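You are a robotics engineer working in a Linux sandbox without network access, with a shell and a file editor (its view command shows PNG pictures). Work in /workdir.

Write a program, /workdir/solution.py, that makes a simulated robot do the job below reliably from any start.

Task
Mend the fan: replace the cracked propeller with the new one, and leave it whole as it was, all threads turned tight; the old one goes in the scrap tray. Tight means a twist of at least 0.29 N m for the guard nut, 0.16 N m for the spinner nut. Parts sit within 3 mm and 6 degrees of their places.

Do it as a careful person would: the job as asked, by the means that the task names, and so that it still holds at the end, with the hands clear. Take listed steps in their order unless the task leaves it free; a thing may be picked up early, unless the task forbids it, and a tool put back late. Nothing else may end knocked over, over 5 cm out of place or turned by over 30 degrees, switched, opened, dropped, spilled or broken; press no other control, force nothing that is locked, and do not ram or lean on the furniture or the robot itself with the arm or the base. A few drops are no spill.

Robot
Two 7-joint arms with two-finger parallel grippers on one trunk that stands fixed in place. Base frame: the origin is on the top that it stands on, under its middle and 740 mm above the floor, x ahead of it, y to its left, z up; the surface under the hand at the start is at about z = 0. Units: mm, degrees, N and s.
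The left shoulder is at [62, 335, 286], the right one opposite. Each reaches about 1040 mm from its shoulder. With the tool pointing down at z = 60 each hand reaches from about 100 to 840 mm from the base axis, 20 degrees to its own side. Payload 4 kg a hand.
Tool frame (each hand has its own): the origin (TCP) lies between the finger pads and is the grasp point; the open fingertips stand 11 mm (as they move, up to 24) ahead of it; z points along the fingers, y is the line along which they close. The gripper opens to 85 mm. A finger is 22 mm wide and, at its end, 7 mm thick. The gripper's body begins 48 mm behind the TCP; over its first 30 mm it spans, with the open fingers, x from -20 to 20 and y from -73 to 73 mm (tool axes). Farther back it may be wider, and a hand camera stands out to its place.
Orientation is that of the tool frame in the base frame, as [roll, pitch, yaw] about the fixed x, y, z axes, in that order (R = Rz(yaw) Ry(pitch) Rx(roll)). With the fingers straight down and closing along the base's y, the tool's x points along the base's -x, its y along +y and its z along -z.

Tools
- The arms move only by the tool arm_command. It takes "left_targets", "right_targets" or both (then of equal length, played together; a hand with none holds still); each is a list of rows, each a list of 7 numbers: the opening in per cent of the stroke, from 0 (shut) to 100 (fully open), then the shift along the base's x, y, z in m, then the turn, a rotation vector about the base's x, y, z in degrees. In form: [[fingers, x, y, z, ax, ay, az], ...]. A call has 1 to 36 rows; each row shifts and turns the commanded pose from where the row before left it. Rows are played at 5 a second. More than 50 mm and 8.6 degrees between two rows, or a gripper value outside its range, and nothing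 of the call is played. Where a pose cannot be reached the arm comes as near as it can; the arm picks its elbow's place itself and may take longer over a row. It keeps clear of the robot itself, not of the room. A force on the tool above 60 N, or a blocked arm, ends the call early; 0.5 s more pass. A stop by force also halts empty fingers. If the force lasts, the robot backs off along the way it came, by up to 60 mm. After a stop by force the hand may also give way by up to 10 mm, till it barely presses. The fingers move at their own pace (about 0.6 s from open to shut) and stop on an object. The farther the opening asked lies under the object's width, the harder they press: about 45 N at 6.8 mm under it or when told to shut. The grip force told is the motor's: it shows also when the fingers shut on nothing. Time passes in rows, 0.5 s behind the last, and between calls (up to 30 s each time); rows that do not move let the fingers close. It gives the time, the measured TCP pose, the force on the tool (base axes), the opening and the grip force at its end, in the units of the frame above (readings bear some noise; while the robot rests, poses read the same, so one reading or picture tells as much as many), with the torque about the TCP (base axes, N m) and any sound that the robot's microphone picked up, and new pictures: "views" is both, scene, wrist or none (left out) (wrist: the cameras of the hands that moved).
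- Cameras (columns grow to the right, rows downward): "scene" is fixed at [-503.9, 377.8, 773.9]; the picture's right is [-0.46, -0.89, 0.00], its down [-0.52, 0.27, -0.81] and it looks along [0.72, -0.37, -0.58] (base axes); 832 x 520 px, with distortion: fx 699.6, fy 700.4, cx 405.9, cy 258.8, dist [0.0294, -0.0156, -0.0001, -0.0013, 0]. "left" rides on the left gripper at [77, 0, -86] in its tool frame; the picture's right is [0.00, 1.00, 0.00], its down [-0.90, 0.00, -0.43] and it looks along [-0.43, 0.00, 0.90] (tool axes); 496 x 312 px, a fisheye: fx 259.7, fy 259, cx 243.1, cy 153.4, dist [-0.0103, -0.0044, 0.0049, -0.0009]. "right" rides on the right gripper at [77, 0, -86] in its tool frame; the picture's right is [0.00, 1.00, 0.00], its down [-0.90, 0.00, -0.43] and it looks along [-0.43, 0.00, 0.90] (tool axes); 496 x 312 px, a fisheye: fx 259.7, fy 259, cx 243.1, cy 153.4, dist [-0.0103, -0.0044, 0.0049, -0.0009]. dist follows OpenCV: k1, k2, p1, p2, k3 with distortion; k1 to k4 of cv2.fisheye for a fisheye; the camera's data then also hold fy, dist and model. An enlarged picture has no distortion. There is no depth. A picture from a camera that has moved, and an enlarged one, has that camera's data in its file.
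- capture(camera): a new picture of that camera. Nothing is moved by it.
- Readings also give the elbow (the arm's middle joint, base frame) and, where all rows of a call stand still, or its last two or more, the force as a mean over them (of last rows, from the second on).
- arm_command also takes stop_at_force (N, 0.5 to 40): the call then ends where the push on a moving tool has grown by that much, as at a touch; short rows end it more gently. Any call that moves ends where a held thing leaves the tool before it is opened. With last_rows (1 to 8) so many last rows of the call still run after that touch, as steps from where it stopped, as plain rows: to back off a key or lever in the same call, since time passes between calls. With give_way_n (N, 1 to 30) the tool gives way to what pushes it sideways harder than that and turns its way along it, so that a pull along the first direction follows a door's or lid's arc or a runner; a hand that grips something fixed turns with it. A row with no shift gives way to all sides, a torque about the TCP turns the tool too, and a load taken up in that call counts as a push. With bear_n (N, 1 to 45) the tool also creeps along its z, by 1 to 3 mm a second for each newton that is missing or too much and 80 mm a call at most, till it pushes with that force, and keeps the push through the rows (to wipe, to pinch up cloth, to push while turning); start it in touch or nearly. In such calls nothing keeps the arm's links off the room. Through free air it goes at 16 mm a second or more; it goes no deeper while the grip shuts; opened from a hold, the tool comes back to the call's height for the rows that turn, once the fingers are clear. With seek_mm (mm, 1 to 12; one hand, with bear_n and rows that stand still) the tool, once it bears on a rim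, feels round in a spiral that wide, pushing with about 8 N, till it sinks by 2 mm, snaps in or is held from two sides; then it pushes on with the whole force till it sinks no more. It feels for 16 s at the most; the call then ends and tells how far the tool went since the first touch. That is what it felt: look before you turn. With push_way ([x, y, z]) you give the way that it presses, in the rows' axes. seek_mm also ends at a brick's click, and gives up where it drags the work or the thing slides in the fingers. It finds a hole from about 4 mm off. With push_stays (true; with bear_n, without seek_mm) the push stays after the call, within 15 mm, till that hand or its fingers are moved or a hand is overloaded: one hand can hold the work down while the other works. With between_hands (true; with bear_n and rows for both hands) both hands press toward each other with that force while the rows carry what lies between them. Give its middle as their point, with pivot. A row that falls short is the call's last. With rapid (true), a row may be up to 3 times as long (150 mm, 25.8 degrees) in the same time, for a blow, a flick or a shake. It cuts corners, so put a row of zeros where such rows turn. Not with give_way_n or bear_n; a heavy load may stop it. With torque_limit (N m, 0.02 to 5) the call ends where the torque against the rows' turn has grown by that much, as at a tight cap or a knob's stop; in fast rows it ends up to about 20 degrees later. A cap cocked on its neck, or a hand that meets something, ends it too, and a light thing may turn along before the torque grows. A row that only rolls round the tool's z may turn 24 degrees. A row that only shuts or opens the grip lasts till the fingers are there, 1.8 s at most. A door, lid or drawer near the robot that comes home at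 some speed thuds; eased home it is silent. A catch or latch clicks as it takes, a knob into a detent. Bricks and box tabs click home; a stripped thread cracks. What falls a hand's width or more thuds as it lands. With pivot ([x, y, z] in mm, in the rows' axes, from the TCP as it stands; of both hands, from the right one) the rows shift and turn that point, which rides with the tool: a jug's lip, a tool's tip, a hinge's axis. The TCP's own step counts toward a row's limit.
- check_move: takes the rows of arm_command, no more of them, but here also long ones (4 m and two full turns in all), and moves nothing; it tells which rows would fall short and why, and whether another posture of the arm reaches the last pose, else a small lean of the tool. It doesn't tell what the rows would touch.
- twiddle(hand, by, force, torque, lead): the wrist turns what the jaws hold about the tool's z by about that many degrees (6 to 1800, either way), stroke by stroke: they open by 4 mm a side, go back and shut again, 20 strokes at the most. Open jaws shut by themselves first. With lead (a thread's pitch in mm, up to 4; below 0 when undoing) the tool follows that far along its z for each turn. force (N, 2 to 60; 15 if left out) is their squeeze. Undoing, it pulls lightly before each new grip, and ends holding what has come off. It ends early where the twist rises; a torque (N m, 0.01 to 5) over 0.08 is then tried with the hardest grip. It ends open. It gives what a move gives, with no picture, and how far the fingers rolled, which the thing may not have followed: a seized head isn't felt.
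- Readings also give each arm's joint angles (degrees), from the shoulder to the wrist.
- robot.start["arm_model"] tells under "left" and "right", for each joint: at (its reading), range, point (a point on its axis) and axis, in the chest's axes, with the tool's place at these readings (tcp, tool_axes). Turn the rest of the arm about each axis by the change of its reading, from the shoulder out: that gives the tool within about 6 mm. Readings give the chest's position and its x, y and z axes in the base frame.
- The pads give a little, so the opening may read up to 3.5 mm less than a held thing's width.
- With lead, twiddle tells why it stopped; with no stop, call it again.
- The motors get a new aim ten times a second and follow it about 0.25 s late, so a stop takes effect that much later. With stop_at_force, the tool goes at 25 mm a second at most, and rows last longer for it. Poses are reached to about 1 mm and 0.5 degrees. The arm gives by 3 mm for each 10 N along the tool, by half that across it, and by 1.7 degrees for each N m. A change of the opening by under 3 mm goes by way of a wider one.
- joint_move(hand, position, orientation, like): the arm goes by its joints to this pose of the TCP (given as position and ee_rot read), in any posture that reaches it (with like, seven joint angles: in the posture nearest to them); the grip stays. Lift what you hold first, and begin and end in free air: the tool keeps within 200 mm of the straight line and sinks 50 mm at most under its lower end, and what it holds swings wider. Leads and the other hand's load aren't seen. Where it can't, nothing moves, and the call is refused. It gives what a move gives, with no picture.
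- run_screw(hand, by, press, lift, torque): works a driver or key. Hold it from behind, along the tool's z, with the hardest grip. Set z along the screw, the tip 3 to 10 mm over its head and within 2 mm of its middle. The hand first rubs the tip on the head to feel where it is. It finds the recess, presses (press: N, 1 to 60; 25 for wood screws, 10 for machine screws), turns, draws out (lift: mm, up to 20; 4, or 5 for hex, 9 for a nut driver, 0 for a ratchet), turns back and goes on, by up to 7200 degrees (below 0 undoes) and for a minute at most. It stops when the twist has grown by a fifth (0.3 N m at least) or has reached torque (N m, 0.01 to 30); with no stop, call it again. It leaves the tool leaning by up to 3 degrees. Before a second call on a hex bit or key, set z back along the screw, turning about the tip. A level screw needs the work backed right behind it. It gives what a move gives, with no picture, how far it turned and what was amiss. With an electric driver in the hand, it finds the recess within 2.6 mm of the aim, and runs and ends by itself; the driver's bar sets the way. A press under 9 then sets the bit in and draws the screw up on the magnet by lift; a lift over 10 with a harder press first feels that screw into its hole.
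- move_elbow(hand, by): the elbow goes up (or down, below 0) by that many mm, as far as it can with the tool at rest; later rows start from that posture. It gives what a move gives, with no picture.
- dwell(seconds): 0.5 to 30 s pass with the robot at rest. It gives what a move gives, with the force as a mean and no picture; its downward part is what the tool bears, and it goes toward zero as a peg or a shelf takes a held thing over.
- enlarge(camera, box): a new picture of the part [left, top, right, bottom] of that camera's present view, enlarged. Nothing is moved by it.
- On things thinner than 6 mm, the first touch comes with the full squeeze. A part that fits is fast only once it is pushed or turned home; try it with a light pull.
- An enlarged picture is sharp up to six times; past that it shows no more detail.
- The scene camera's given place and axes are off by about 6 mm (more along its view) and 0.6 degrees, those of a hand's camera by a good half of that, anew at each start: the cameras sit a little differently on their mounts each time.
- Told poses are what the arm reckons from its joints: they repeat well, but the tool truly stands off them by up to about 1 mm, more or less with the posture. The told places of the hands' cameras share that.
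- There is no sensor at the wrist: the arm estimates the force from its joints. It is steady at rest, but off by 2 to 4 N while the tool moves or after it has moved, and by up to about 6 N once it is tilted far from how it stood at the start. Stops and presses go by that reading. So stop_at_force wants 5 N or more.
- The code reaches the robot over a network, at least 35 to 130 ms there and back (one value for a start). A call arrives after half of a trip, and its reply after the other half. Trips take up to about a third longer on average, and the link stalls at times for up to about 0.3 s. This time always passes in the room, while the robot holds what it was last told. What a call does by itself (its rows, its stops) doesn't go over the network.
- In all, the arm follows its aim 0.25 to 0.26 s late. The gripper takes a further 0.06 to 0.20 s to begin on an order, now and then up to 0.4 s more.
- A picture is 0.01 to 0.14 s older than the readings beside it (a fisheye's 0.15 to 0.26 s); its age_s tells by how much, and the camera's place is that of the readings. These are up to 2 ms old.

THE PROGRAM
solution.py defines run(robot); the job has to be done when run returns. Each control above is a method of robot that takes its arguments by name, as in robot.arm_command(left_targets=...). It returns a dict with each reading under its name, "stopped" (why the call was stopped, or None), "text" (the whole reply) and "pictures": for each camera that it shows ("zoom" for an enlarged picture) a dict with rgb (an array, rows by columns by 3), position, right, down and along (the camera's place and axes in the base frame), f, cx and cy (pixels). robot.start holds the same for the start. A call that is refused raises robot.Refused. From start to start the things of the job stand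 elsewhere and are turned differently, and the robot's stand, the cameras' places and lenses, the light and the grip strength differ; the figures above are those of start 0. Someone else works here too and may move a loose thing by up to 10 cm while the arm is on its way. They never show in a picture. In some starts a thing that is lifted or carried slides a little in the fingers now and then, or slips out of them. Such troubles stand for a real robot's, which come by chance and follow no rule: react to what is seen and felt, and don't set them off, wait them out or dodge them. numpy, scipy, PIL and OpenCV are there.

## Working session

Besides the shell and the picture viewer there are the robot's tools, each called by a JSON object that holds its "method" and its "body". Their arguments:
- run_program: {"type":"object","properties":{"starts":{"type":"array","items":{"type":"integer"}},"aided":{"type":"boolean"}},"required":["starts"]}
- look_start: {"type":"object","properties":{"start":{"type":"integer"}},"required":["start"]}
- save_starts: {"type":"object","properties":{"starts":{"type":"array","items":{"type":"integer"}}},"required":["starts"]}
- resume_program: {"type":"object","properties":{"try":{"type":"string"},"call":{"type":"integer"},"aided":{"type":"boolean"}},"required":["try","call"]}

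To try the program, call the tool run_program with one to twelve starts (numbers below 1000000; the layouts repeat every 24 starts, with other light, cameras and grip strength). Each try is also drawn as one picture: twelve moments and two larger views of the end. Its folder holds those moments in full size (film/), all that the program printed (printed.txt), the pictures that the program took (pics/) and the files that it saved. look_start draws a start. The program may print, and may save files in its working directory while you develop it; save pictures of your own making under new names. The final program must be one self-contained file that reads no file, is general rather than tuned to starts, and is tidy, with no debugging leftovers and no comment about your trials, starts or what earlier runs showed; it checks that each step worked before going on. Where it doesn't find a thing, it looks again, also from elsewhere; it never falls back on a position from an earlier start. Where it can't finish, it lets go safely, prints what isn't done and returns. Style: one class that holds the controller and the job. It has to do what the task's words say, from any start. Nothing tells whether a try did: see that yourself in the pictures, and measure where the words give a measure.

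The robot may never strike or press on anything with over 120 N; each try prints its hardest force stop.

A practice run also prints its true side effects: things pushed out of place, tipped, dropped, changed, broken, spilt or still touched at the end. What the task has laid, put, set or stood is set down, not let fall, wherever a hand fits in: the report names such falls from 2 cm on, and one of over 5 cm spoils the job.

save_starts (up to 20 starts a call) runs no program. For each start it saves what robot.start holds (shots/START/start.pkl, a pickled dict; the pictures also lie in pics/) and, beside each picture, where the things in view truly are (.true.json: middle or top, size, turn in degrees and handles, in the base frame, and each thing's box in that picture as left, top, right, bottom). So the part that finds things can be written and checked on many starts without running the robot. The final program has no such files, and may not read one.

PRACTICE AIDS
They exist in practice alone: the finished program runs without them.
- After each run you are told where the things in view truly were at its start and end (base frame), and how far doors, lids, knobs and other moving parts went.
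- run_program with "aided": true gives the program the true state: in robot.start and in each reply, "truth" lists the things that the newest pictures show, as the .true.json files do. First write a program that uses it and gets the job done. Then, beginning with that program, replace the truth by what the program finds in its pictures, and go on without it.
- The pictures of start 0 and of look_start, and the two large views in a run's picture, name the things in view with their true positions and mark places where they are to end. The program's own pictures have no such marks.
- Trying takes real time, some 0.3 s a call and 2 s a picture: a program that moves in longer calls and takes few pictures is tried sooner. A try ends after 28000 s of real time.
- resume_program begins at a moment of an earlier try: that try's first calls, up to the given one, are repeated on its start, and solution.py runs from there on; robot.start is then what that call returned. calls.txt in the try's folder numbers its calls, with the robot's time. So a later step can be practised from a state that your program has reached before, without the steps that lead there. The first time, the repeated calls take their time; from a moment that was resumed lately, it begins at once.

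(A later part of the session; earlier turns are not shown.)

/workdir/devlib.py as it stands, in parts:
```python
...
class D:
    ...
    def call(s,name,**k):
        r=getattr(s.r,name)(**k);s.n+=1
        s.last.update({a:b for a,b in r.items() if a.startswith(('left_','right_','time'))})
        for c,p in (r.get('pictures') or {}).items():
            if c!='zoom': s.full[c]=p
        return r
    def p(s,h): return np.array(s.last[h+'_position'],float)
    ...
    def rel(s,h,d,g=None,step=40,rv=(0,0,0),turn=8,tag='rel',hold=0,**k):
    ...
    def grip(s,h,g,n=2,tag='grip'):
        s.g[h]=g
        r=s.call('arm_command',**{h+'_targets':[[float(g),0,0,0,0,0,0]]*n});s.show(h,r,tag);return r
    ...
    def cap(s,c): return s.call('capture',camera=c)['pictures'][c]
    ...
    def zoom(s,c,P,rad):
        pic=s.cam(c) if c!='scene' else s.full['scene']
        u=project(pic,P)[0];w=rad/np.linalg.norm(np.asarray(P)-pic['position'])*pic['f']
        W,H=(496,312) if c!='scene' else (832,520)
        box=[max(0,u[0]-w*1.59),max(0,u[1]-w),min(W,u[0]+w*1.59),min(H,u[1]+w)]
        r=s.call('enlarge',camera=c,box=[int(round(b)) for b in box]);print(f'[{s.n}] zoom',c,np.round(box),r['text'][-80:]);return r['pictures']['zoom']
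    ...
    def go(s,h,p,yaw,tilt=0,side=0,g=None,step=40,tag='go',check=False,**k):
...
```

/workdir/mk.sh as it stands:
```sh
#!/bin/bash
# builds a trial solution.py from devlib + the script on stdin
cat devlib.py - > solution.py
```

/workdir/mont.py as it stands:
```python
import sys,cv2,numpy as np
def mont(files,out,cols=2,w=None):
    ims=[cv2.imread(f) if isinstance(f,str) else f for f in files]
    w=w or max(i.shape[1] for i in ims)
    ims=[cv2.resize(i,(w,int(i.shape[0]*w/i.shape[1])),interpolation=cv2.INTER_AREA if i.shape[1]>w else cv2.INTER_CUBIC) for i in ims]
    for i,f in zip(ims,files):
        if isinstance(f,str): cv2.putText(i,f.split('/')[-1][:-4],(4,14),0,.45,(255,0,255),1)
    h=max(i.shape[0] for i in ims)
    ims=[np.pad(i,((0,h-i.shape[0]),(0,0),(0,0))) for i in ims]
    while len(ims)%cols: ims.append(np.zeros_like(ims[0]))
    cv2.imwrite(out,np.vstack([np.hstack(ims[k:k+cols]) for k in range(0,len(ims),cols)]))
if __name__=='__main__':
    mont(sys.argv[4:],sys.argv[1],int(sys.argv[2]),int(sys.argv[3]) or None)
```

View /workdir/v/a.png

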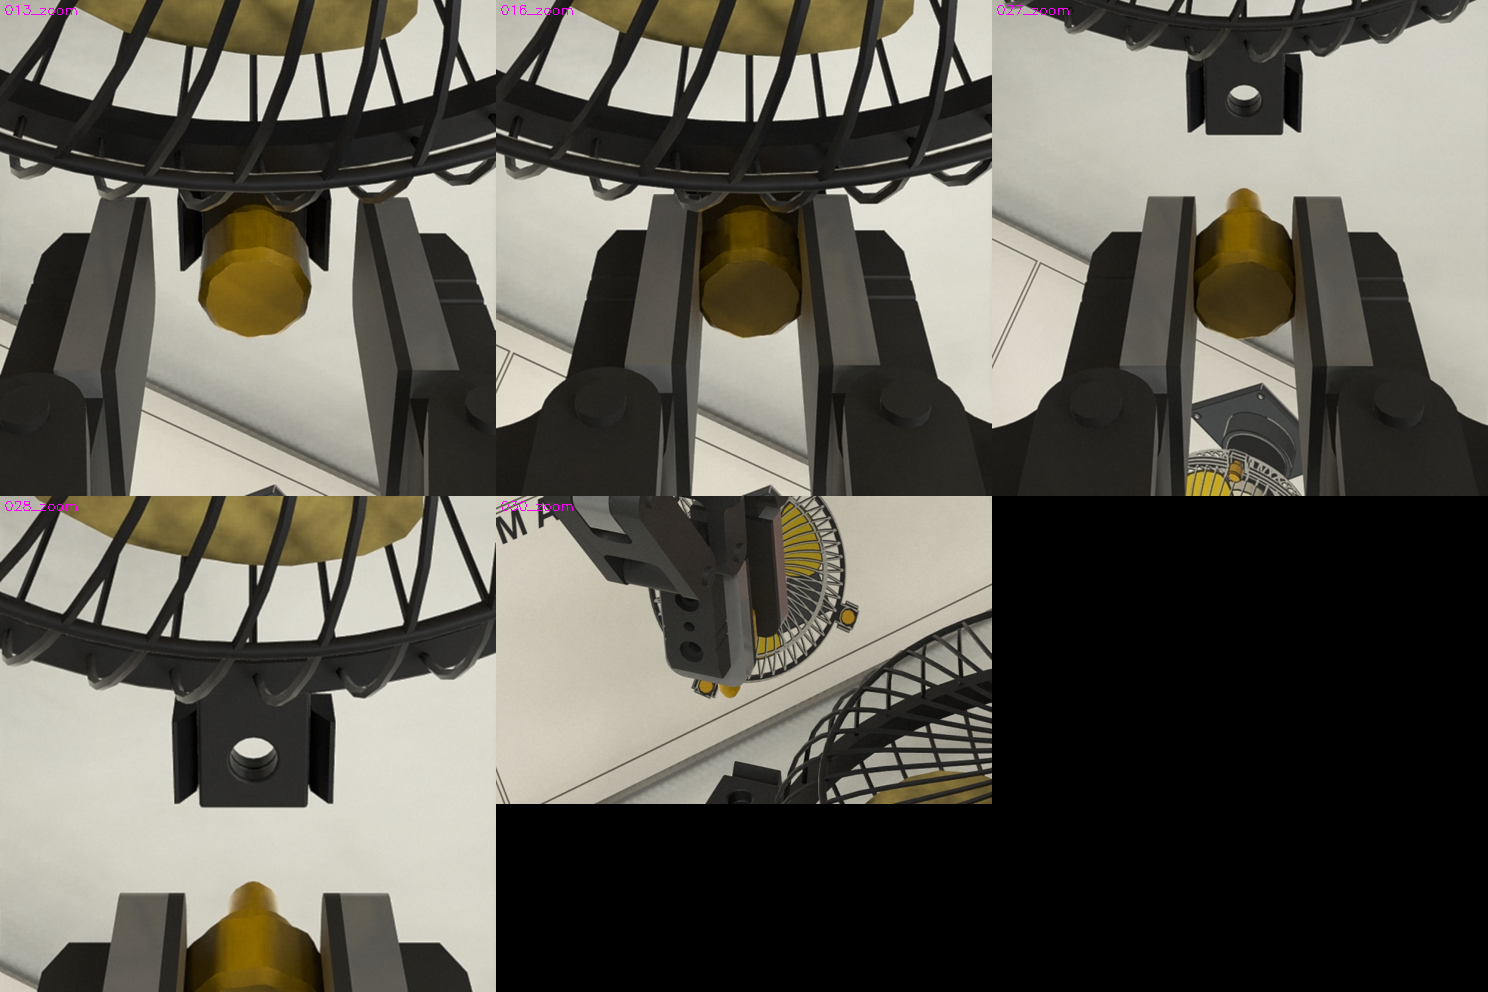

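```bash
cd /workdir; cat >> devlib.py <<'EOF'
    def truth(s,c,names=None):
        r=s.call('capture',camera=c)
        T=r.get('truth');T=T['things'] if isinstance(T,dict) else T
        for t in T or []:
            if names is None or any(n in t['name'] for n in names): print('     *',t['name'],t.get('centre'),'yaw',t.get('yaw'),'tilt',t.get('tilt'),t.get('foot_top_z'))
        return T
EOF
./mk.sh <<'EOF'
def run(robot):
    d=D(robot);h='left'
    d.go(h,d.p(h),-70)
    for k,(x,y,yaw) in enumerate(((232,122,-135),(232,-22,-45),(88,-22,45),(88,122,-45))):
        d.go(h,[x,y,215],yaw,g=33)
        d.go(h,[x,y,165],yaw)
        d.go(h,[x,y,137],yaw,stop_at_force=6)
        d.grip(h,0,3)
        if k==0:
            for i in range(10): d.rel(h,[0,0,1],hold=2)
        else: d.rel(h,[0,0,8+k],step=3,hold=2)
        d.truth(h,['pin'])
        d.grip(h,30,4)
        d.truth(h,['pin'])
        d.zoom(h,[x,y,111],22)
        d.go(h,[x,y,215],yaw)
    d.go(h,[160,50,230],-70,g=80)
    d.go(h,[160,50,178],-70,stop_at_force=6)
    d.cap(h)
    d.grip(h,0,3)
    for i in range(10): d.rel(h,[0,0,2],hold=2)
    d.truth(h)
    d.rel(h,[0,0,50],step=10)
    d.truth(h)
    d.cap('scene');d.zoom('scene',[160,50,150],110)
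EOF
```

```text
(no output)
```

{"method": "run_program", "body": {"starts": [0], "aided": true}}

```text
start 0: the program ran to its end; ended at 80 s after 69 calls; force stops 0; side effects: fa front is still touched; picture: runs/007_start0/film.png
truly, at the start (base frame, mm): lower wire guard middle [160.0, 50.0, 90.0], turned -90.0 degrees; new propeller middle [66.0, -162.0, 13.0], turned 22.0 degrees; domed wire guard middle [160.0, 50.0, 137.0], turned -90.0 degrees; guard nut middle [160.0, 50.0, 79.0], turned -90.0 degrees; spinner nut middle [160.0, 50.0, 135.0], turned -90.0 degrees; rim pin middle [232.0, -22.0, 111.0], turned -90.0 degrees; rim pin middle [232.0, 122.0, 111.0], turned -90.0 degrees; rim pin middle [88.0, 122.0, 111.0], turned -90.0 degrees; rim pin middle [88.0, -22.0, 111.0], turned -90.0 degrees; cracked propeller middle [157.0, 45.0, 107.0], turned -90.0 degrees; scrap top [301.0, -189.0, 4.0], turned -78.0 degrees; leaflet middle [452.0, 170.0, 133.0], turned -78.0 degrees; scrap tray middle [301.0, -189.0, 15.0], turned -78.0 degrees
truly, at the end (base frame, mm): lower wire guard middle [160.0, 50.0, 90.0], turned -90.0 degrees; new propeller middle [66.0, -162.0, 13.0], turned 22.0 degrees; thrust washer middle [160.0, 50.0, 123.0], turned -90.0 degrees; domed wire guard middle [159.0, 50.0, 206.0], turned -90.0 degrees; guard nut middle [160.0, 50.0, 79.0], turned -90.0 degrees; spinner nut middle [160.0, 50.0, 135.0], turned -90.0 degrees; rim pin middle [232.0, -23.0, 180.0], turned -90.0 degrees; rim pin middle [232.0, 122.0, 180.0], turned -89.0 degrees; rim pin middle [87.0, 122.0, 180.0], turned -90.0 degrees; rim pin middle [88.0, -23.0, 180.0], turned -88.0 degrees; cracked propeller middle [157.0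, 45.0, 107.0], turned -90.0 degrees; scrap top [301.0, -189.0, 4.0], turned -78.0 degrees; leaflet middle [452.0, 170.0, 133.0], turned -78.0 degrees; scrap tray middle [301.0, -189.0, 15.0], turned -78.0 degrees
179.9, -0.3, -69.9] F=[0.3, 0.3, -2.4] T=[-0.17, 0.1, 0.14] w=41.2 ff=45.3 stop=None []
[62] rel t=75.8 left p=[159.5, 50.0, 194.0] r=[-179.9, -0.3, -69.9] F=[0.4, 0.3, -2.6] T=[-0.17, 0.12, 0.13] w=41.2 ff=45.3 stop=None []
[63] rel t=77.0 left p=[159.3, 50.2, 196.8] r=[-179.9, -0.4, -69.9] F=[0.6, 1.2, -2.1] T=[-0.31, 0.1, 0.09] w=41.2 ff=45.0 stop=None []
[64] rel t=78.2 left p=[159.2, 50.0, 198.3] r=[-179.9, -0.3, -69.9] F=[0.8, 0.7, -3.1] T=[-0.26, 0.14, 0.14] w=41.2 ff=45.2 stop=None []
     * lower wire guard [160.0, 50.0, 90.0] yaw -90.0 tilt 0 [70.0, 110.0]
     * new propeller [66.0, -162.0, 13.0] yaw 22.0 tilt 0 [0.0, 26.0]
     * domed wire guard [159.0, 50.0, 156.0] yaw -90.0 tilt 0 [123.0, 189.0]
     * guard nut [160.0, 50.0, 79.0] yaw -90.0 tilt 0 [73.0, 85.0]
     * spinner nut [160.0, 50.0, 135.0] yaw -90.0 tilt 0 [125.0, 144.0]
     * rim pin [232.0, -22.0, 130.0] yaw -90.0 tilt 0 [117.0, 144.0]
     * rim pin [232.0, 123.0, 130.0] yaw -89.0 tilt 0 [116.0, 144.0]
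     * rim pin [87.0, 122.0, 130.0] yaw -90.0 tilt 0 [116.0, 143.0]
     * rim pin [88.0, -22.0, 130.0] yaw -88.0 tilt 0 [117.0, 144.0]
     * cracked propeller [157.0, 45.0, 107.0] yaw -90.0 tilt 0 [94.0, 120.0]
     * scrap None yaw -78.0 tilt None None
     * leaflet [452.0, 170.0, 133.0] yaw -78.0 tilt 0 [0.0, 265.0]
     * scrap tray [301.0, -189.0, 15.0] yaw -78.0 tilt 0 [0.0, 30.0]
[66] rel t=79.8 left p=[159.1, 49.6, 248.7] r=[-179.9, -0.4, -69.9] F=[1.7, 0.4, -2.4] T=[-0.26, 0.4, 0.18] w=41.2 ff=44.9 stop=None []
     * lower wire guard [160.0, 50.0, 90.0] yaw -90.0 tilt 0 [70.0, 110.0]
     * new propeller [66.0, -162.0, 13.0] yaw 22.0 tilt 0 [0.0, 26.0]
     * domed wire guard [159.0, 50.0, 206.0] yaw -90.0 tilt 0 [173.0, 239.0]
     * guard nut [160.0, 50.0, 79.0] yaw -90.0 tilt 0 [73.0, 85.0]
     * spinner nut [160.0, 50.0, 135.0] yaw -90.0 tilt 0 [125.0, 144.0]
     * rim pin [232.0, -23.0, 180.0] yaw -90.0 tilt 0 [167.0, 194.0]
     * rim pin [232.0, 122.0, 180.0] yaw -89.0 tilt 0 [167.0, 194.0]
     * rim pin [87.0, 122.0, 180.0] yaw -90.0 tilt 0 [166.0, 193.0]
     * rim pin [88.0, -23.0, 180.0] yaw -88.0 tilt 0 [167.0, 194.0]
     * cracked propeller [157.0, 45.0, 107.0] yaw -90.0 tilt 0 [94.0, 120.0]
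     * scrap None yaw -78.0 tilt None None
     * leaflet [452.0, 170.0, 133.0] yaw -78.0 tilt 0 [0.0, 265.0]
     * scrap tray [301.0, -189.0, 15.0] yaw -78.0 tilt 0 [0.0, 30.0]
[69] zoom scene [270. 237. 523. 396.] 3.27 times; it has an f, cx and cy of its own
```

```bash
cd /workdir; grep -v "^     q" runs/007_start0/printed.txt | head -105 | cut -c1-180 | grep -v "111.0\] yaw -90.0 tilt 0 \[97";  python3 mont.py v/a.png 3 496 runs/007_start0/pics/*zoom.png $(ls runs/007_start0/pics/*left.png | tail -1)
```

```text
[1] go t=3.4 left p=[330.2, 180.7, 422.4] r=[-179.8, -0.1, -69.8] F=[1.0, 0.7, 0.2] T=[-0.2, 0.03, 0.09] w=85.2 ff=0.2 stop=None []
[2] go t=5.8 left p=[231.6, 121.4, 215.1] r=[179.7, -0.1, -135.2] F=[0.8, 0.2, -0.3] T=[-0.13, 0.14, 0.08] w=27.9 ff=0.0 stop=None []
[3] go t=6.8 left p=[232.3, 122.8, 164.6] r=[179.9, 0.2, -135.3] F=[1.0, 0.5, 0.3] T=[-0.1, 0.1, 0.09] w=27.9 ff=0.0 stop=None []
[4] go t=8.5 left p=[231.9, 121.1, 137.8] r=[-180.0, 0.2, -134.8] F=[2.1, 0.5, -0.6] T=[-0.33, 0.23, 0.23] w=27.9 ff=0.0 stop=None []
[5] grip t=10.0 left p=[231.6, 122.0, 137.9] r=[-179.9, -0.3, -134.7] F=[1.9, 1.3, -0.9] T=[-0.36, 0.3, 0.23] w=15.6 ff=44.8 stop=None []
[6] rel t=11.9 left p=[231.5, 122.1, 138.0] r=[-179.9, -0.3, -134.7] F=[2.5, 0.1, -4.4] T=[-0.39, 0.25, 0.24] w=15.6 ff=44.8 stop=None []
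[7] rel t=13.1 left p=[231.8, 121.9, 138.9] r=[-179.9, -0.3, -134.7] F=[2.8, 0.3, -5.5] T=[-0.37, 0.3, 0.25] w=15.6 ff=44.9 stop=None []
[8] rel t=14.3 left p=[231.7, 121.9, 139.8] r=[-179.9, -0.3, -134.7] F=[2.4, 0.2, -8.9] T=[-0.34, 0.27, 0.24] w=15.6 ff=44.7 stop=None []
[9] rel t=15.4 left p=[231.6, 121.9, 140.8] r=[-179.9, -0.3, -134.7] F=[2.3, 0.4, -8.9] T=[-0.39, 0.26, 0.23] w=15.6 ff=44.7 stop=None []
[10] rel t=16.6 left p=[231.8, 121.9, 142.9] r=[-179.9, -0.3, -134.7] F=[1.6, 0.4, -4.9] T=[-0.33, 0.18, 0.22] w=15.6 ff=44.2 stop=None []
[11] rel t=17.8 left p=[231.6, 121.9, 144.4] r=[-179.9, -0.3, -134.7] F=[1.5, 0.2, -4.5] T=[-0.34, 0.19, 0.25] w=15.6 ff=44.4 stop=None []
[12] rel t=18.9 left p=[231.6, 121.9, 144.8] r=[-179.9, -0.3, -134.7] F=[1.6, -0.2, -4.2] T=[-0.29, 0.17, 0.27] w=15.6 ff=44.3 stop=None []
[13] rel t=20.9 left p=[231.7, 121.8, 146.2] r=[-179.9, -0.3, -134.7] F=[1.5, 0.1, -0.3] T=[-0.21, 0.23, 0.26] w=15.6 ff=44.9 stop=None ['heard: pop']
[14] rel t=22.0 left p=[231.6, 121.8, 146.2] r=[-179.9, -0.3, -134.7] F=[1.9, -0.5, -2.2] T=[-0.19, 0.24, 0.27] w=15.6 ff=44.5 stop=None []
[15] rel t=23.2 left p=[231.8, 121.6, 147.1] r=[-179.9, -0.3, -134.7] F=[2.2, -0.2, -2.1] T=[-0.17, 0.29, 0.27] w=15.6 ff=45.0 stop=None []
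     * spinner nut [160.0, 50.0, 135.0] yaw -90.0 tilt 0 [125.0, 144.0]
     * rim pin [232.0, 122.0, 120.0] yaw -90.0 tilt 0 [107.0, 134.0]
[17] grip t=24.8 left p=[231.8, 121.6, 147.1] r=[-179.9, -0.3, -134.7] F=[2.1, -0.2, -1.8] T=[-0.17, 0.26, 0.29] w=25.2 ff=0.1 stop=None []
     * spinner nut [160.0, 50.0, 135.0] yaw -90.0 tilt 0 [125.0, 144.0]
     * rim pin [232.0, 122.0, 120.0] yaw -90.0 tilt 0 [107.0, 134.0]
[19] zoom left [181. 146. 306. 225.] 3.78 times; it has an f, cx and cy of its own
[20] go t=25.9 left p=[231.8, 122.1, 215.6] r=[-179.9, 0.2, -134.8] F=[0.5, 0.9, -0.6] T=[-0.22, 0.17, 0.11] w=25.2 ff=0.1 stop=None []
[21] go t=28.9 left p=[231.9, -21.7, 214.9] r=[-180.0, 0.3, -44.9] F=[0.5, 0.5, -0.5] T=[-0.19, 0.18, 0.16] w=27.9 ff=0.1 stop=None []
[22] go t=29.9 left p=[231.7, -22.5, 165.8] r=[-179.8, -0.1, -45.6] F=[0.7, 1.0, -0.4] T=[-0.2, 0.11, 0.04] w=27.9 ff=0.0 stop=None []
[23] go t=31.6 left p=[232.4, -21.3, 136.7] r=[179.7, -0.2, -45.1] F=[1.0, 1.5, 0.8] T=[-0.32, 0.28, 0.15] w=27.9 ff=0.1 stop=None []
[24] grip t=33.0 left p=[232.5, -21.3, 136.8] r=[179.7, -0.2, -44.6] F=[0.7, 0.9, 0.2] T=[-0.29, 0.22, 0.1] w=15.6 ff=44.8 stop=None []
[25] rel t=34.5 left p=[232.3, -21.3, 146.1] r=[179.7, -0.2, -44.5] F=[0.8, 1.3, -0.2] T=[-0.33, 0.17, 0.08] w=15.6 ff=44.4 stop=None ['heard: pop']
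     * spinner nut [160.0, 50.0, 135.0] yaw -90.0 tilt 0 [125.0, 144.0]
     * rim pin [232.0, -22.0, 120.0] yaw -90.0 tilt 2 [106.0, 134.0]
     * rim pin [232.0, 122.0, 120.0] yaw -90.0 tilt 0 [107.0, 134.0]
[27] grip t=36.2 left p=[232.3, -21.3, 145.9] r=[179.7, -0.2, -44.5] F=[0.7, 0.5, -1.6] T=[-0.29, 0.15, 0.08] w=25.2 ff=0.1 stop=None []
     * spinner nut [160.0, 50.0, 135.0] yaw -90.0 tilt 0 [125.0, 144.0]
     * rim pin [232.0, -22.0, 120.0] yaw -90.0 tilt 2 [106.0, 134.0]
     * rim pin [232.0, 122.0, 120.0] yaw -90.0 tilt 0 [107.0, 134.0]
[29] zoom left [181. 145. 307. 225.] 3.75 times; it has an f, cx and cy of its own
[30] go t=37.3 left p=[232.2, -21.6, 215.6] r=[179.9, 0.0, -45.3] F=[0.4, 0.6, -0.6] T=[-0.2, -0.06, 0.05] w=25.2 ff=0.0 stop=None []
[31] go t=40.5 left p=[87.7, -22.3, 214.6] r=[-179.7, 0.1, 45.1] F=[1.7, 0.1, -0.7] T=[-0.27, 0.3, 0.11] w=28.3 ff=0.0 stop=None []
[32] go t=41.4 left p=[88.3, -22.0, 164.6] r=[180.0, -0.2, 45.0] F=[0.5, 1.5, -0.2] T=[-0.38, 0.11, 0.1] w=28.3 ff=0.1 stop=None []
[33] go t=43.1 left p=[87.4, -21.5, 137.3] r=[179.8, 0.3, 45.0] F=[0.2, 0.6, 0.2] T=[-0.25, 0.07, 0.12] w=28.3 ff=0.0 stop=None []
[34] grip t=44.6 left p=[87.9, -21.7, 137.5] r=[179.8, 0.2, 45.0] F=[0.8, 1.2, -0.2] T=[-0.27, 0.02, 0.08] w=15.2 ff=44.6 stop=None []
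[35] rel t=46.4 left p=[88.0, -22.0, 147.4] r=[179.8, 0.3, 45.0] F=[0.4, 0.0, -1.1] T=[-0.09, 0.19, 0.15] w=15.2 ff=44.7 stop=None ['heard: pop']
     * spinner nut [160.0, 50.0, 135.0] yaw -90.0 tilt 0 [125.0, 144.0]
     * rim pin [232.0, -22.0, 120.0] yaw -90.0 tilt 2 [106.0, 134.0]
     * rim pin [232.0, 122.0, 120.0] yaw -90.0 tilt 0 [107.0, 134.0]
     * rim pin [88.0, -22.0, 121.0] yaw -90.0 tilt 0 [107.0, 134.0]
[37] grip t=48.1 left p=[88.0, -21.8, 147.3] r=[179.8, 0.3, 45.0] F=[0.4, 0.1, -1.2] T=[-0.08, 0.18, 0.17] w=25.2 ff=0.0 stop=None []
     * spinner nut [160.0, 50.0, 135.0] yaw -90.0 tilt 0 [125.0, 144.0]
     * rim pin [232.0, -22.0, 120.0] yaw -90.0 tilt 2 [106.0, 134.0]
     * rim pin [232.0, 122.0, 120.0] yaw -90.0 tilt 0 [107.0, 134.0]
     * rim pin [88.0, -22.0, 121.0] yaw -90.0 tilt 0 [107.0, 134.0]
[39] zoom left [180. 144. 306. 224.] 3.75 times; it has an f, cx and cy of its own
[40] go t=49.2 left p=[88.4, -21.7, 215.5] r=[179.9, -0.2, 45.0] F=[1.6, 0.0, -1.0] T=[-0.23, 0.21, 0.13] w=25.2 ff=0.1 stop=None []
[41] go t=52.1 left p=[87.5, 121.9, 215.3] r=[180.0, -0.2, -45.2] F=[1.6, -0.1, -1.0] T=[-0.07, 0.26, 0.05] w=27.9 ff=0.0 stop=None []
[42] go t=53.1 left p=[88.4, 122.2, 164.8] r=[-179.7, 0.4, -45.0] F=[0.8, 1.3, -0.6] T=[-0.32, 0.16, 0.09] w=27.9 ff=0.0 stop=None []
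[43] go t=54.8 left p=[88.0, 122.1, 137.4] r=[180.0, -0.3, -45.0] F=[1.9, 0.3, -0.6] T=[-0.26, 0.35, 0.13] w=27.9 ff=0.0 stop=None []
[44] grip t=56.4 left p=[87.9, 122.1, 137.4] r=[180.0, -0.3, -45.0] F=[1.4, 0.2, -0.6] T=[-0.26, 0.31, 0.12] w=15.2 ff=44.8 stop=None []
[45] rel t=58.1 left p=[88.0, 122.0, 147.8] r=[180.0, -0.3, -45.0] F=[1.6, 0.1, -1.1] T=[-0.17, 0.3, 0.15] w=15.2 ff=44.8 stop=None ['heard: pop']
     * spinner nut [160.0, 50.0, 135.0] yaw -90.0 tilt 0 [125.0, 144.0]
     * rim pin [232.0, -22.0, 120.0] yaw -90.0 tilt 2 [106.0, 134.0]
     * rim pin [232.0, 122.0, 120.0] yaw -90.0 tilt 0 [107.0, 134.0]
     * rim pin [88.0, 122.0, 121.0] yaw -90.0 tilt 0 [108.0, 135.0]
     * rim pin [88.0, -22.0, 121.0] yaw -90.0 tilt 0 [107.0, 134.0]
[47] grip t=59.7 left p=[87.9, 122.1, 147.7] r=[180.0, -0.3, -45.0] F=[1.4, 0.2, -1.0] T=[-0.17, 0.26, 0.14] w=25.2 ff=0.0 stop=None []
     * spinner nut [160.0, 50.0, 135.0] yaw -90.0 tilt 0 [125.0, 144.0]
     * rim pin [232.0, -22.0, 120.0] yaw -90.0 tilt 2 [106.0, 134.0]
     * rim pin [232.0, 122.0, 120.0] yaw -90.0 tilt 0 [107.0, 134.0]
     * rim pin [88.0, 122.0, 121.0] yaw -90.0 tilt 0 [107.0, 134.0]
     * rim pin [88.0, -22.0, 121.0] yaw -90.0 tilt 0 [107.0, 134.0]
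[49] zoom left [180. 144. 306. 223.] 3.76 times; it has an f, cx and cy of its own
[50] go t=60.9 left p=[88.6, 122.2, 215.7] r=[179.7, 0.0, -45.0] F=[0.1, -0.3, -0.2] T=[-0.16, 0.09, 0.16] w=25.2 ff=0.1 stop=None []
[51] go t=62.2 left p=[160.1, 49.5, 229.4] r=[-179.9, 0.4, -69.9] F=[1.4, 1.1, -1.3] T=[-0.2, 0.21, 0.11] w=68.8 ff=0.0 stop=None []
[52] go t=64.9 left p=[159.4, 49.8, 178.5] r=[-179.8, 0.2, -69.9] F=[1.0, 1.0, -1.7] T=[-0.35, 0.13, 0.31] w=68.8 ff=0.0 stop=None []
[54] grip t=66.5 left p=[159.7, 49.9, 178.9] r=[-179.9, -0.3, -69.9] F=[0.8, 0.6, -1.6] T=[-0.26, 0.12, 0.2] w=41.2 ff=45.1 stop=None []
[55] rel t=67.7 left p=[159.5, 50.2, 180.5] r=[-179.9, -0.3, -69.9] F=[0.5, 1.2, -2.6] T=[-0.31, 0.07, 0.14] w=41.2 ff=44.6 stop=None []
[56] rel t=68.8 left p=[159.4, 50.2, 182.2] r=[-179.9, -0.3, -69.9] F=[0.6, 1.1, -2.9] T=[-0.3, 0.08, 0.07] w=41.2 ff=45.1 stop=None []
[57] rel t=70.0 left p=[159.6, 49.8, 183.6] r=[-179.9, -0.3, -69.9] F=[0.6, 0.9, -2.9] T=[-0.25, 0.13, 0.08] w=41.2 ff=45.0 stop=None []
[58] rel t=71.2 left p=[159.5, 50.1, 186.2] r=[-179.9, -0.4, -69.9] F=[0.3, 0.2, -2.5] T=[-0.19, 0.13, 0.05] w=41.2 ff=45.1 stop=None []
[59] rel t=72.3 left p=[159.3, 50.4, 188.4] r=[-179.9, -0.3, -69.9] F=[1.3, 0.4, -3.2] T=[-0.14, 0.22, 0.04] w=41.2 ff=44.9 stop=None []
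[60] rel t=73.5 left p=[159.3, 50.1, 190.2] r=[-179.9, -0.3, -69.9] F=[1.1, 0.3, -2.7] T=[-0.16, 0.17, 0.08] w=41.2 ff=44.7 stop=None []
[61] rel t=74.7 left p=[159.4, 50.1, 192.5] r=[-179.9, -0.3, -69.9] F=[0.3, 0.3, -2.4] T=[-0.17, 0.1, 0.14] w=41.2 ff=45.3 stop=None []
[62] rel t=75.8 left p=[159.5, 50.0, 194.0] r=[-179.9, -0.3, -69.9] F=[0.4, 0.3, -2.6] T=[-0.17, 0.12, 0.13] w=41.2 ff=45.3 stop=None []
[63] rel t=77.0 left p=[159.3, 50.2, 196.8] r=[-179.9, -0.4, -69.9] F=[0.6, 1.2, -2.1] T=[-0.31, 0.1, 0.09] w=41.2 ff=45.0 stop=None []
[64] rel t=78.2 left p=[159.2, 50.0, 198.3] r=[-179.9, -0.3, -69.9] F=[0.8, 0.7, -3.1] T=[-0.26, 0.14, 0.14] w=41.2 ff=45.2 stop=None []
     * lower wire guard [160.0, 50.0, 90.0] yaw -90.0 tilt 0 [70.0, 110.0]
     * new propeller [66.0, -162.0, 13.0] yaw 22.0 tilt 0 [0.0, 26.0]
     * domed wire guard [159.0, 50.0, 156.0] yaw -90.0 tilt 0 [123.0, 189.0]
     * guard nut [160.0, 50.0, 79.0] yaw -90.0 tilt 0 [73.0, 85.0]
     * spinner nut [160.0, 50.0, 135.0] yaw -90.0 tilt 0 [125.0, 144.0]
     * rim pin [232.0, -22.0, 130.0] yaw -90.0 tilt 0 [117.0, 144.0]
     * rim pin [232.0, 123.0, 130.0] yaw -89.0 tilt 0 [116.0, 144.0]
     * rim pin [87.0, 122.0, 130.0] yaw -90.0 tilt 0 [116.0, 143.0]
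     * rim pin [88.0, -22.0, 130.0] yaw -88.0 tilt 0 [117.0, 144.0]
     * cracked propeller [157.0, 45.0, 107.0] yaw -90.0 tilt 0 [94.0, 120.0]
```

View /workdir/v/a.png

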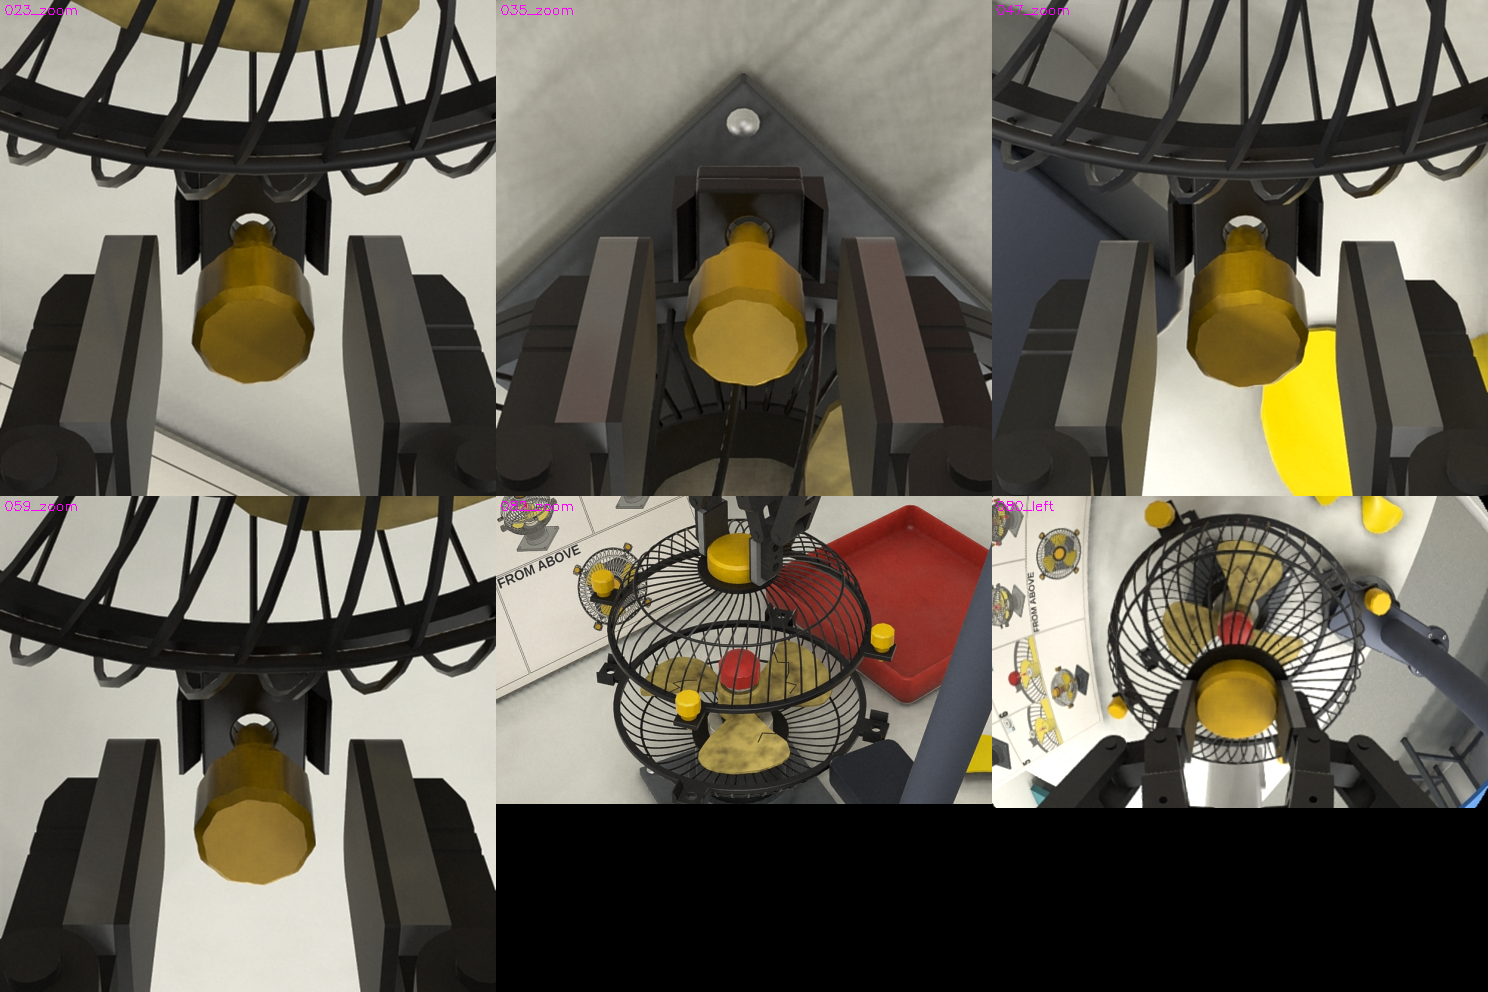

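```bash
cd /workdir; tail -3 runs/007_start0/calls.txt; ./mk.sh <<'EOF'
def run(robot):
    d=D(robot);h='left'
    print(robot.start.keys())
    d.go(h,[250,150,290],-70)
    d.go(h,[270,330,290],-70)
    d.go(h,[200,570,290],-70+60)
    d.go(h,[200,570,100],-10)
    d.truth(h,['dome','pin'])
    d.go(h,[200,570,70],-10,stop_at_force=6)
    d.truth(h,['dome','pin'])
    d.grip(h,80,4)
    d.go(h,[200,570,200],-10)
    d.truth(h,['dome','pin'])
    d.zoom(h,[200,570,10],100)
    h='right'
    d.go(h,d.p(h),75)
    d.go(h,[160,50,230],75,g=60)
    d.cap(h)
    d.zoom(h,[160,50,110],70)
    d.go(h,[160,50,175],75)
    d.zoom(h,[160,50,125],25)
    d.go(h,[160,50,152],75,stop_at_force=6)
    d.grip(h,0,3)
    d.truth(h,['nut','prop','wash'])
    for i in range(4):
        d.rel(h,[0,0,0],rv=[0,0,5],hold=2)
    d.truth(h,['nut','prop','wash'])
    for i in range(8):
        d.rel(h,[0,0,0],rv=[0,0,-5],hold=2)
    d.truth(h,['nut','prop','wash'])
EOF
```

```text
67 79.9 s capture
68 80.0 s capture
69 80.1 s enlarge
```

{"method": "resume_program", "body": {"try": "007_start0", "call": 66, "aided": true}}

```text
start 0: the program ran to its end; ended at 116 s after 34 calls; force stops 0; side effects: fa spinner is still touched; picture: runs/008_start0/film.png
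truly, at the start (base frame, mm): lower wire guard middle [160.0, 50.0, 90.0], turned -90.0 degrees; new propeller middle [66.0, -162.0, 13.0], turned 22.0 degrees; domed wire guard middle [160.0, 50.0, 137.0], turned -90.0 degrees; guard nut middle [160.0, 50.0, 79.0], turned -90.0 degrees; spinner nut middle [160.0, 50.0, 135.0], turned -90.0 degrees; rim pin middle [232.0, -22.0, 111.0], turned -90.0 degrees; rim pin middle [232.0, 122.0, 111.0], turned -90.0 degrees; rim pin middle [88.0, 122.0, 111.0], turned -90.0 degrees; rim pin middle [88.0, -22.0, 111.0], turned -90.0 degrees; cracked propeller middle [157.0, 45.0, 107.0], turned -90.0 degrees; scrap top [301.0, -189.0, 4.0], turned -78.0 degrees; leaflet middle [452.0, 170.0, 133.0], turned -78.0 degrees; scrap tray middle [301.0, -189.0, 15.0], turned -78.0 degrees
truly, at the end (base frame, mm): lower wire guard middle [160.0, 50.0, 90.0], turned -90.0 degrees; new propeller middle [66.0, -162.0, 13.0], turned 22.0 degrees; domed wire guard middle [200.0, 571.0, 33.0], turned -29.0 degrees; guard nut middle [160.0, 50.0, 79.0], turned -90.0 degrees; spinner nut middle [160.0, 50.0, 135.0], turned -90.0 degrees; rim pin middle [298.0, 598.0, 14.0], turned -30.0 degrees; rim pin middle [173.0, 669.0, 14.0], turned -29.0 degrees; rim pin middle [101.0, 544.0, 14.0], turned -29.0 degrees; rim pin middle [227.0, 472.0, 14.0], turned -28.0 degrees; cracked propeller middle [157.0, 45.0, 107.0], turned -90.0 degrees; scrap top [301.0, -189.0, 4.0], turned -78.0 degrees; scrap tray middle [301.0, -189.0, 15.0], turned -78.0 degrees; leaflet middle [452.0, 170.0, 133.0], turned -78.0 degrees
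 [66.0, -162.0, 13.0] yaw 22.0 tilt 0 [0.0, 26.0]
     * guard nut [160.0, 50.0, 79.0] yaw -90.0 tilt 0 [73.0, 85.0]
     * spinner nut [160.0, 50.0, 135.0] yaw -90.0 tilt 0 [125.0, 144.0]
     * cracked propeller [157.0, 45.0, 107.0] yaw -90.0 tilt 0 [94.0, 120.0]
[21] rel t=103.3 right p=[159.8, 49.8, 152.1] r=[179.8, -0.2, 79.6] F=[-2.7, -3.9, 2.4] T=[0.45, -0.09, -0.2] w=28.9 ff=44.8 stop=None []
[22] rel t=104.5 right p=[159.7, 49.8, 152.2] r=[179.8, -0.3, 84.8] F=[-3.8, -3.4, 1.1] T=[0.22, -0.37, -0.17] w=28.9 ff=44.7 stop=None []
[23] rel t=105.6 right p=[159.6, 49.8, 152.2] r=[179.7, -0.3, 89.6] F=[-3.1, -1.9, 0.4] T=[0.22, -0.11, -0.06] w=28.9 ff=44.7 stop=None []
[24] rel t=106.8 right p=[159.6, 49.9, 152.2] r=[179.8, -0.1, 94.9] F=[-4.9, -1.0, 1.3] T=[0.2, -0.52, 0.02] w=28.9 ff=44.7 stop=None []
     * new propeller [66.0, -162.0, 13.0] yaw 22.0 tilt 0 [0.0, 26.0]
     * guard nut [160.0, 50.0, 79.0] yaw -90.0 tilt 0 [73.0, 85.0]
     * spinner nut [160.0, 50.0, 135.0] yaw -70.0 tilt 0 [125.0, 144.0]
     * cracked propeller [157.0, 45.0, 107.0] yaw -90.0 tilt 0 [94.0, 120.0]
[26] rel t=108.0 right p=[159.8, 49.9, 152.1] r=[-179.8, -0.2, 90.4] F=[-3.5, -2.0, 1.6] T=[0.33, -0.33, 0.06] w=28.3 ff=44.6 stop=None []
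[27] rel t=109.2 right p=[159.8, 49.9, 152.1] r=[-179.8, -0.2, 85.3] F=[-3.0, -1.6, 0.9] T=[0.17, -0.26, 0.25] w=28.3 ff=45.0 stop=None []
[28] rel t=110.4 right p=[159.9, 50.0, 152.1] r=[180.0, -0.2, 80.3] F=[-1.3, -0.6, 0.4] T=[0.28, -0.24, 0.23] w=28.3 ff=44.3 stop=None []
[29] rel t=111.5 right p=[159.9, 50.0, 152.0] r=[-180.0, -0.1, 75.6] F=[-1.1, -0.5, 0.5] T=[0.16, -0.22, 0.54] w=28.3 ff=44.8 stop=None []
[30] rel t=112.7 right p=[160.0, 49.9, 152.0] r=[-179.9, -0.1, 70.5] F=[-1.2, -0.1, 1.1] T=[0.24, -0.11, 0.48] w=28.9 ff=45.1 stop=None []
[31] rel t=113.9 right p=[160.1, 50.0, 152.0] r=[-180.0, -0.1, 66.0] F=[-0.9, -1.4, 0.9] T=[0.29, -0.32, 0.58] w=28.9 ff=44.5 stop=None []
[32] rel t=115.0 right p=[160.3, 50.0, 151.9] r=[-180.0, -0.1, 61.3] F=[-1.8, 0.0, -0.4] T=[0.1, -0.27, 0.79] w=28.9 ff=45.0 stop=None []
[33] rel t=116.2 right p=[160.3, 49.9, 151.8] r=[180.0, -0.2, 56.1] F=[-1.3, -1.8, 1.4] T=[0.19, -0.31, 0.64] w=29.2 ff=44.5 stop=None []
     * new propeller [66.0, -162.0, 13.0] yaw 22.0 tilt 0 [0.0, 26.0]
     * guard nut [160.0, 50.0, 79.0] yaw -90.0 tilt 0 [73.0, 85.0]
     * spinner nut [160.0, 50.0, 135.0] yaw -90.0 tilt 0 [125.0, 144.0]
     * cracked propeller [157.0, 45.0, 107.0] yaw -90.0 tilt 0 [94.0, 120.0]
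```

```bash
cd /workdir; grep -v "^     q" runs/008_start0/printed.txt | head -60 | cut -c1-200;  python3 mont.py v/a.png 2 640 runs/008_start0/pics/*zoom.png $(ls runs/008_start0/pics/*right.png | tail -1); ls runs/008_start0/pics | grep png
```

```text
dict_keys(['stopped', 'text', 'time_s', 'left_position', 'left_ee_rot', 'left_wrist_force', 'left_wrist_torque', 'left_gripper_width', 'left_finger_force', 'left_joint angles', 'left_elbow', 'right_po
[1] go t=81.4 left p=[249.9, 150.8, 289.9] r=[180.0, 0.3, -70.0] F=[0.3, -0.3, -1.8] T=[-0.12, 0.11, 0.06] w=41.2 ff=45.0 stop=None []
[2] go t=83.1 left p=[269.2, 328.9, 289.3] r=[179.9, 0.0, -70.2] F=[1.9, -0.2, -1.3] T=[-0.04, 0.34, 0.16] w=41.2 ff=44.6 stop=None []
[3] go t=85.4 left p=[200.7, 570.0, 291.1] r=[-179.7, -0.3, -10.0] F=[0.3, -0.2, -3.2] T=[-0.2, 0.12, 0.06] w=41.2 ff=44.8 stop=None []
[4] go t=87.0 left p=[200.8, 568.5, 99.5] r=[-180.0, 0.0, -9.8] F=[0.7, 0.6, -1.2] T=[-0.32, 0.11, 0.22] w=41.2 ff=44.8 stop=None []
     * domed wire guard [201.0, 569.0, 57.0] yaw -30.0 tilt 0 [24.0, 90.0]
     * spinner nut [160.0, 50.0, 135.0] yaw -90.0 tilt 0 [125.0, 144.0]
     * rim pin [299.0, 595.0, 31.0] yaw -30.0 tilt 0 [17.0, 44.0]
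     * rim pin [173.0, 667.0, 31.0] yaw -29.0 tilt 0 [18.0, 45.0]
     * rim pin [102.0, 541.0, 31.0] yaw -29.0 tilt 0 [18.0, 45.0]
     * rim pin [227.0, 470.0, 31.0] yaw -28.0 tilt 0 [17.0, 44.0]
[6] go t=89.0 left p=[199.9, 570.9, 74.9] r=[179.9, 0.0, -10.2] F=[1.4, -0.2, -2.3] T=[-0.16, 0.25, 0.22] w=41.2 ff=44.8 stop=stopped in row 1 (left hand): the force on the tool changed by as much as 
     * domed wire guard [200.0, 571.0, 33.0] yaw -30.0 tilt 0 [0.0, 65.0]
     * spinner nut [160.0, 50.0, 135.0] yaw -90.0 tilt 0 [125.0, 144.0]
     * rim pin [298.0, 598.0, 14.0] yaw -30.0 tilt 0 [0.0, 27.0]
     * rim pin [173.0, 669.0, 14.0] yaw -29.0 tilt 0 [0.0, 27.0]
     * rim pin [101.0, 544.0, 14.0] yaw -29.0 tilt 0 [0.0, 27.0]
     * rim pin [227.0, 472.0, 14.0] yaw -28.0 tilt 0 [0.0, 27.0]
[8] grip t=90.8 left p=[199.9, 571.0, 74.8] r=[180.0, 0.0, -10.2] F=[0.6, 0.0, -1.1] T=[-0.25, 0.19, 0.24] w=68.4 ff=0.2 stop=None []
[9] go t=92.2 left p=[199.4, 569.6, 199.5] r=[-179.8, 0.0, -10.2] F=[0.6, 1.5, -1.7] T=[-0.38, 0.15, 0.18] w=68.4 ff=0.1 stop=None []
     * domed wire guard [200.0, 571.0, 33.0] yaw -29.0 tilt 0 [0.0, 65.0]
     * spinner nut [160.0, 50.0, 135.0] yaw -90.0 tilt 0 [125.0, 144.0]
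     * rim pin [298.0, 598.0, 14.0] yaw -30.0 tilt 0 [0.0, 27.0]
     * rim pin [173.0, 669.0, 14.0] yaw -29.0 tilt 0 [0.0, 27.0]
     * rim pin [101.0, 544.0, 14.0] yaw -29.0 tilt 0 [0.0, 27.0]
     * rim pin [227.0, 472.0, 14.0] yaw -28.0 tilt 0 [0.0, 27.0]
[11] zoom left [ 99.  18. 388. 200.] 1.36 times; it has an f, cx and cy of its own
[12] go t=95.7 right p=[355.0, -121.3, 390.2] r=[-179.9, -0.1, 74.9] F=[-1.1, 0.0, 0.6] T=[0.12, -0.23, 0.22] w=85.2 ff=0.0 stop=None []
[13] go t=98.0 right p=[159.3, 49.1, 229.9] r=[179.9, 0.1, 75.0] F=[-1.4, 0.8, 1.6] T=[0.01, -0.12, 0.11] w=51.2 ff=0.1 stop=None []
[15] zoom right [112.  47. 375. 213.] 1.60 times; it has an f, cx and cy of its own
[16] go t=99.1 right p=[160.4, 50.1, 175.3] r=[179.9, 0.3, 75.0] F=[-1.7, -0.8, 1.2] T=[0.26, -0.33, 0.03] w=51.2 ff=0.1 stop=None []
[17] zoom right [176. 130. 308. 213.] 3.60 times; it has an f, cx and cy of its own
[18] go t=100.7 right p=[159.9, 49.7, 151.9] r=[179.8, -0.2, 75.0] F=[-0.6, -1.4, 1.4] T=[0.22, -0.01, 0.18] w=51.2 ff=0.1 stop=None []
[19] grip t=102.1 right p=[159.8, 49.8, 152.1] r=[179.8, -0.2, 74.8] F=[-0.6, -1.3, 1.4] T=[0.3, 0.01, 0.12] w=28.9 ff=44.7 stop=None []
     * new propeller [66.0, -162.0, 13.0] yaw 22.0 tilt 0 [0.0, 26.0]
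     * guard nut [160.0, 50.0, 79.0] yaw -90.0 tilt 0 [73.0, 85.0]
     * spinner nut [160.0, 50.0, 135.0] yaw -90.0 tilt 0 [125.0, 144.0]
     * cracked propeller [157.0, 45.0, 107.0] yaw -90.0 tilt 0 [94.0, 120.0]
[21] rel t=103.3 right p=[159.8, 49.8, 152.1] r=[179.8, -0.2, 79.6] F=[-2.7, -3.9, 2.4] T=[0.45, -0.09, -0.2] w=28.9 ff=44.8 stop=None []
[22] rel t=104.5 right p=[159.7, 49.8, 152.2] r=[179.8, -0.3, 84.8] F=[-3.8, -3.4, 1.1] T=[0.22, -0.37, -0.17] w=28.9 ff=44.7 stop=None []
[23] rel t=105.6 right p=[159.6, 49.8, 152.2] r=[179.7, -0.3, 89.6] F=[-3.1, -1.9, 0.4] T=[0.22, -0.11, -0.06] w=28.9 ff=44.7 stop=None []
[24] rel t=106.8 right p=[159.6, 49.9, 152.2] r=[179.8, -0.1, 94.9] F=[-4.9, -1.0, 1.3] T=[0.2, -0.52, 0.02] w=28.9 ff=44.7 stop=None []
     * new propeller [66.0, -162.0, 13.0] yaw 22.0 tilt 0 [0.0, 26.0]
     * guard nut [160.0, 50.0, 79.0] yaw -90.0 tilt 0 [73.0, 85.0]
     * spinner nut [160.0, 50.0, 135.0] yaw -70.0 tilt 0 [125.0, 144.0]
     * cracked propeller [157.0, 45.0, 107.0] yaw -90.0 tilt 0 [94.0, 120.0]
[26] rel t=108.0 right p=[159.8, 49.9, 152.1] r=[-179.8, -0.2, 90.4] F=[-3.5, -2.0, 1.6] T=[0.33, -0.33, 0.06] w=28.3 ff=44.6 stop=None []
[27] rel t=109.2 right p=[159.8, 49.9, 152.1] r=[-179.8, -0.2, 85.3] F=[-3.0, -1.6, 0.9] T=[0.17, -0.26, 0.25] w=28.3 ff=45.0 stop=None []
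[28] rel t=110.4 right p=[159.9, 50.0, 152.1] r=[180.0, -0.2, 80.3] F=[-1.3, -0.6, 0.4] T=[0.28, -0.24, 0.23] w=28.3 ff=44.3 stop=None []
[29] rel t=111.5 right p=[159.9, 50.0, 152.0] r=[-180.0, -0.1, 75.6] F=[-1.1, -0.5, 0.5] T=[0.16, -0.22, 0.54] w=28.3 ff=44.8 stop=None []
[30] rel t=112.7 right p=[160.0, 49.9, 152.0] r=[-179.9, -0.1, 70.5] F=[-1.2, -0.1, 1.1] T=[0.24, -0.11, 0.48] w=28.9 ff=45.1 stop=None []
[31] rel t=113.9 right p=[160.1, 50.0, 152.0] r=[-180.0, -0.1, 66.0] F=[-0.9, -1.4, 0.9] T=[0.29, -0.32, 0.58] w=28.9 ff=44.5 stop=None []
[32] rel t=115.0 right p=[160.3, 50.0, 151.9] r=[-180.0, -0.1, 61.3] F=[-1.8, 0.0, -0.4] T=[0.1, -0.27, 0.79] w=28.9 ff=45.0 stop=None []
[33] rel t=116.2 right p=[160.3, 49.9, 151.8] r=[180.0, -0.2, 56.1] F=[-1.3, -1.8, 1.4] T=[0.19, -0.31, 0.64] w=29.2 ff=44.5 stop=None []
     * new propeller [66.0, -162.0, 13.0] yaw 22.0 tilt 0 [0.0, 26.0]
     * guard nut [160.0, 50.0, 79.0] yaw -90.0 tilt 0 [73.0, 85.0]
     * spinner nut [160.0, 50.0, 135.0] yaw -90.0 tilt 0 [125.0, 144.0]
     * cracked propeller [157.0, 45.0, 107.0] yaw -90.0 tilt 0 [94.0, 120.0]
087_left.png
089_left.png
093_left.png
094_zoom.png
098_right.png
099_zoom.png
101_zoom.png
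104_right.png
110_right.png
121_right.png
```

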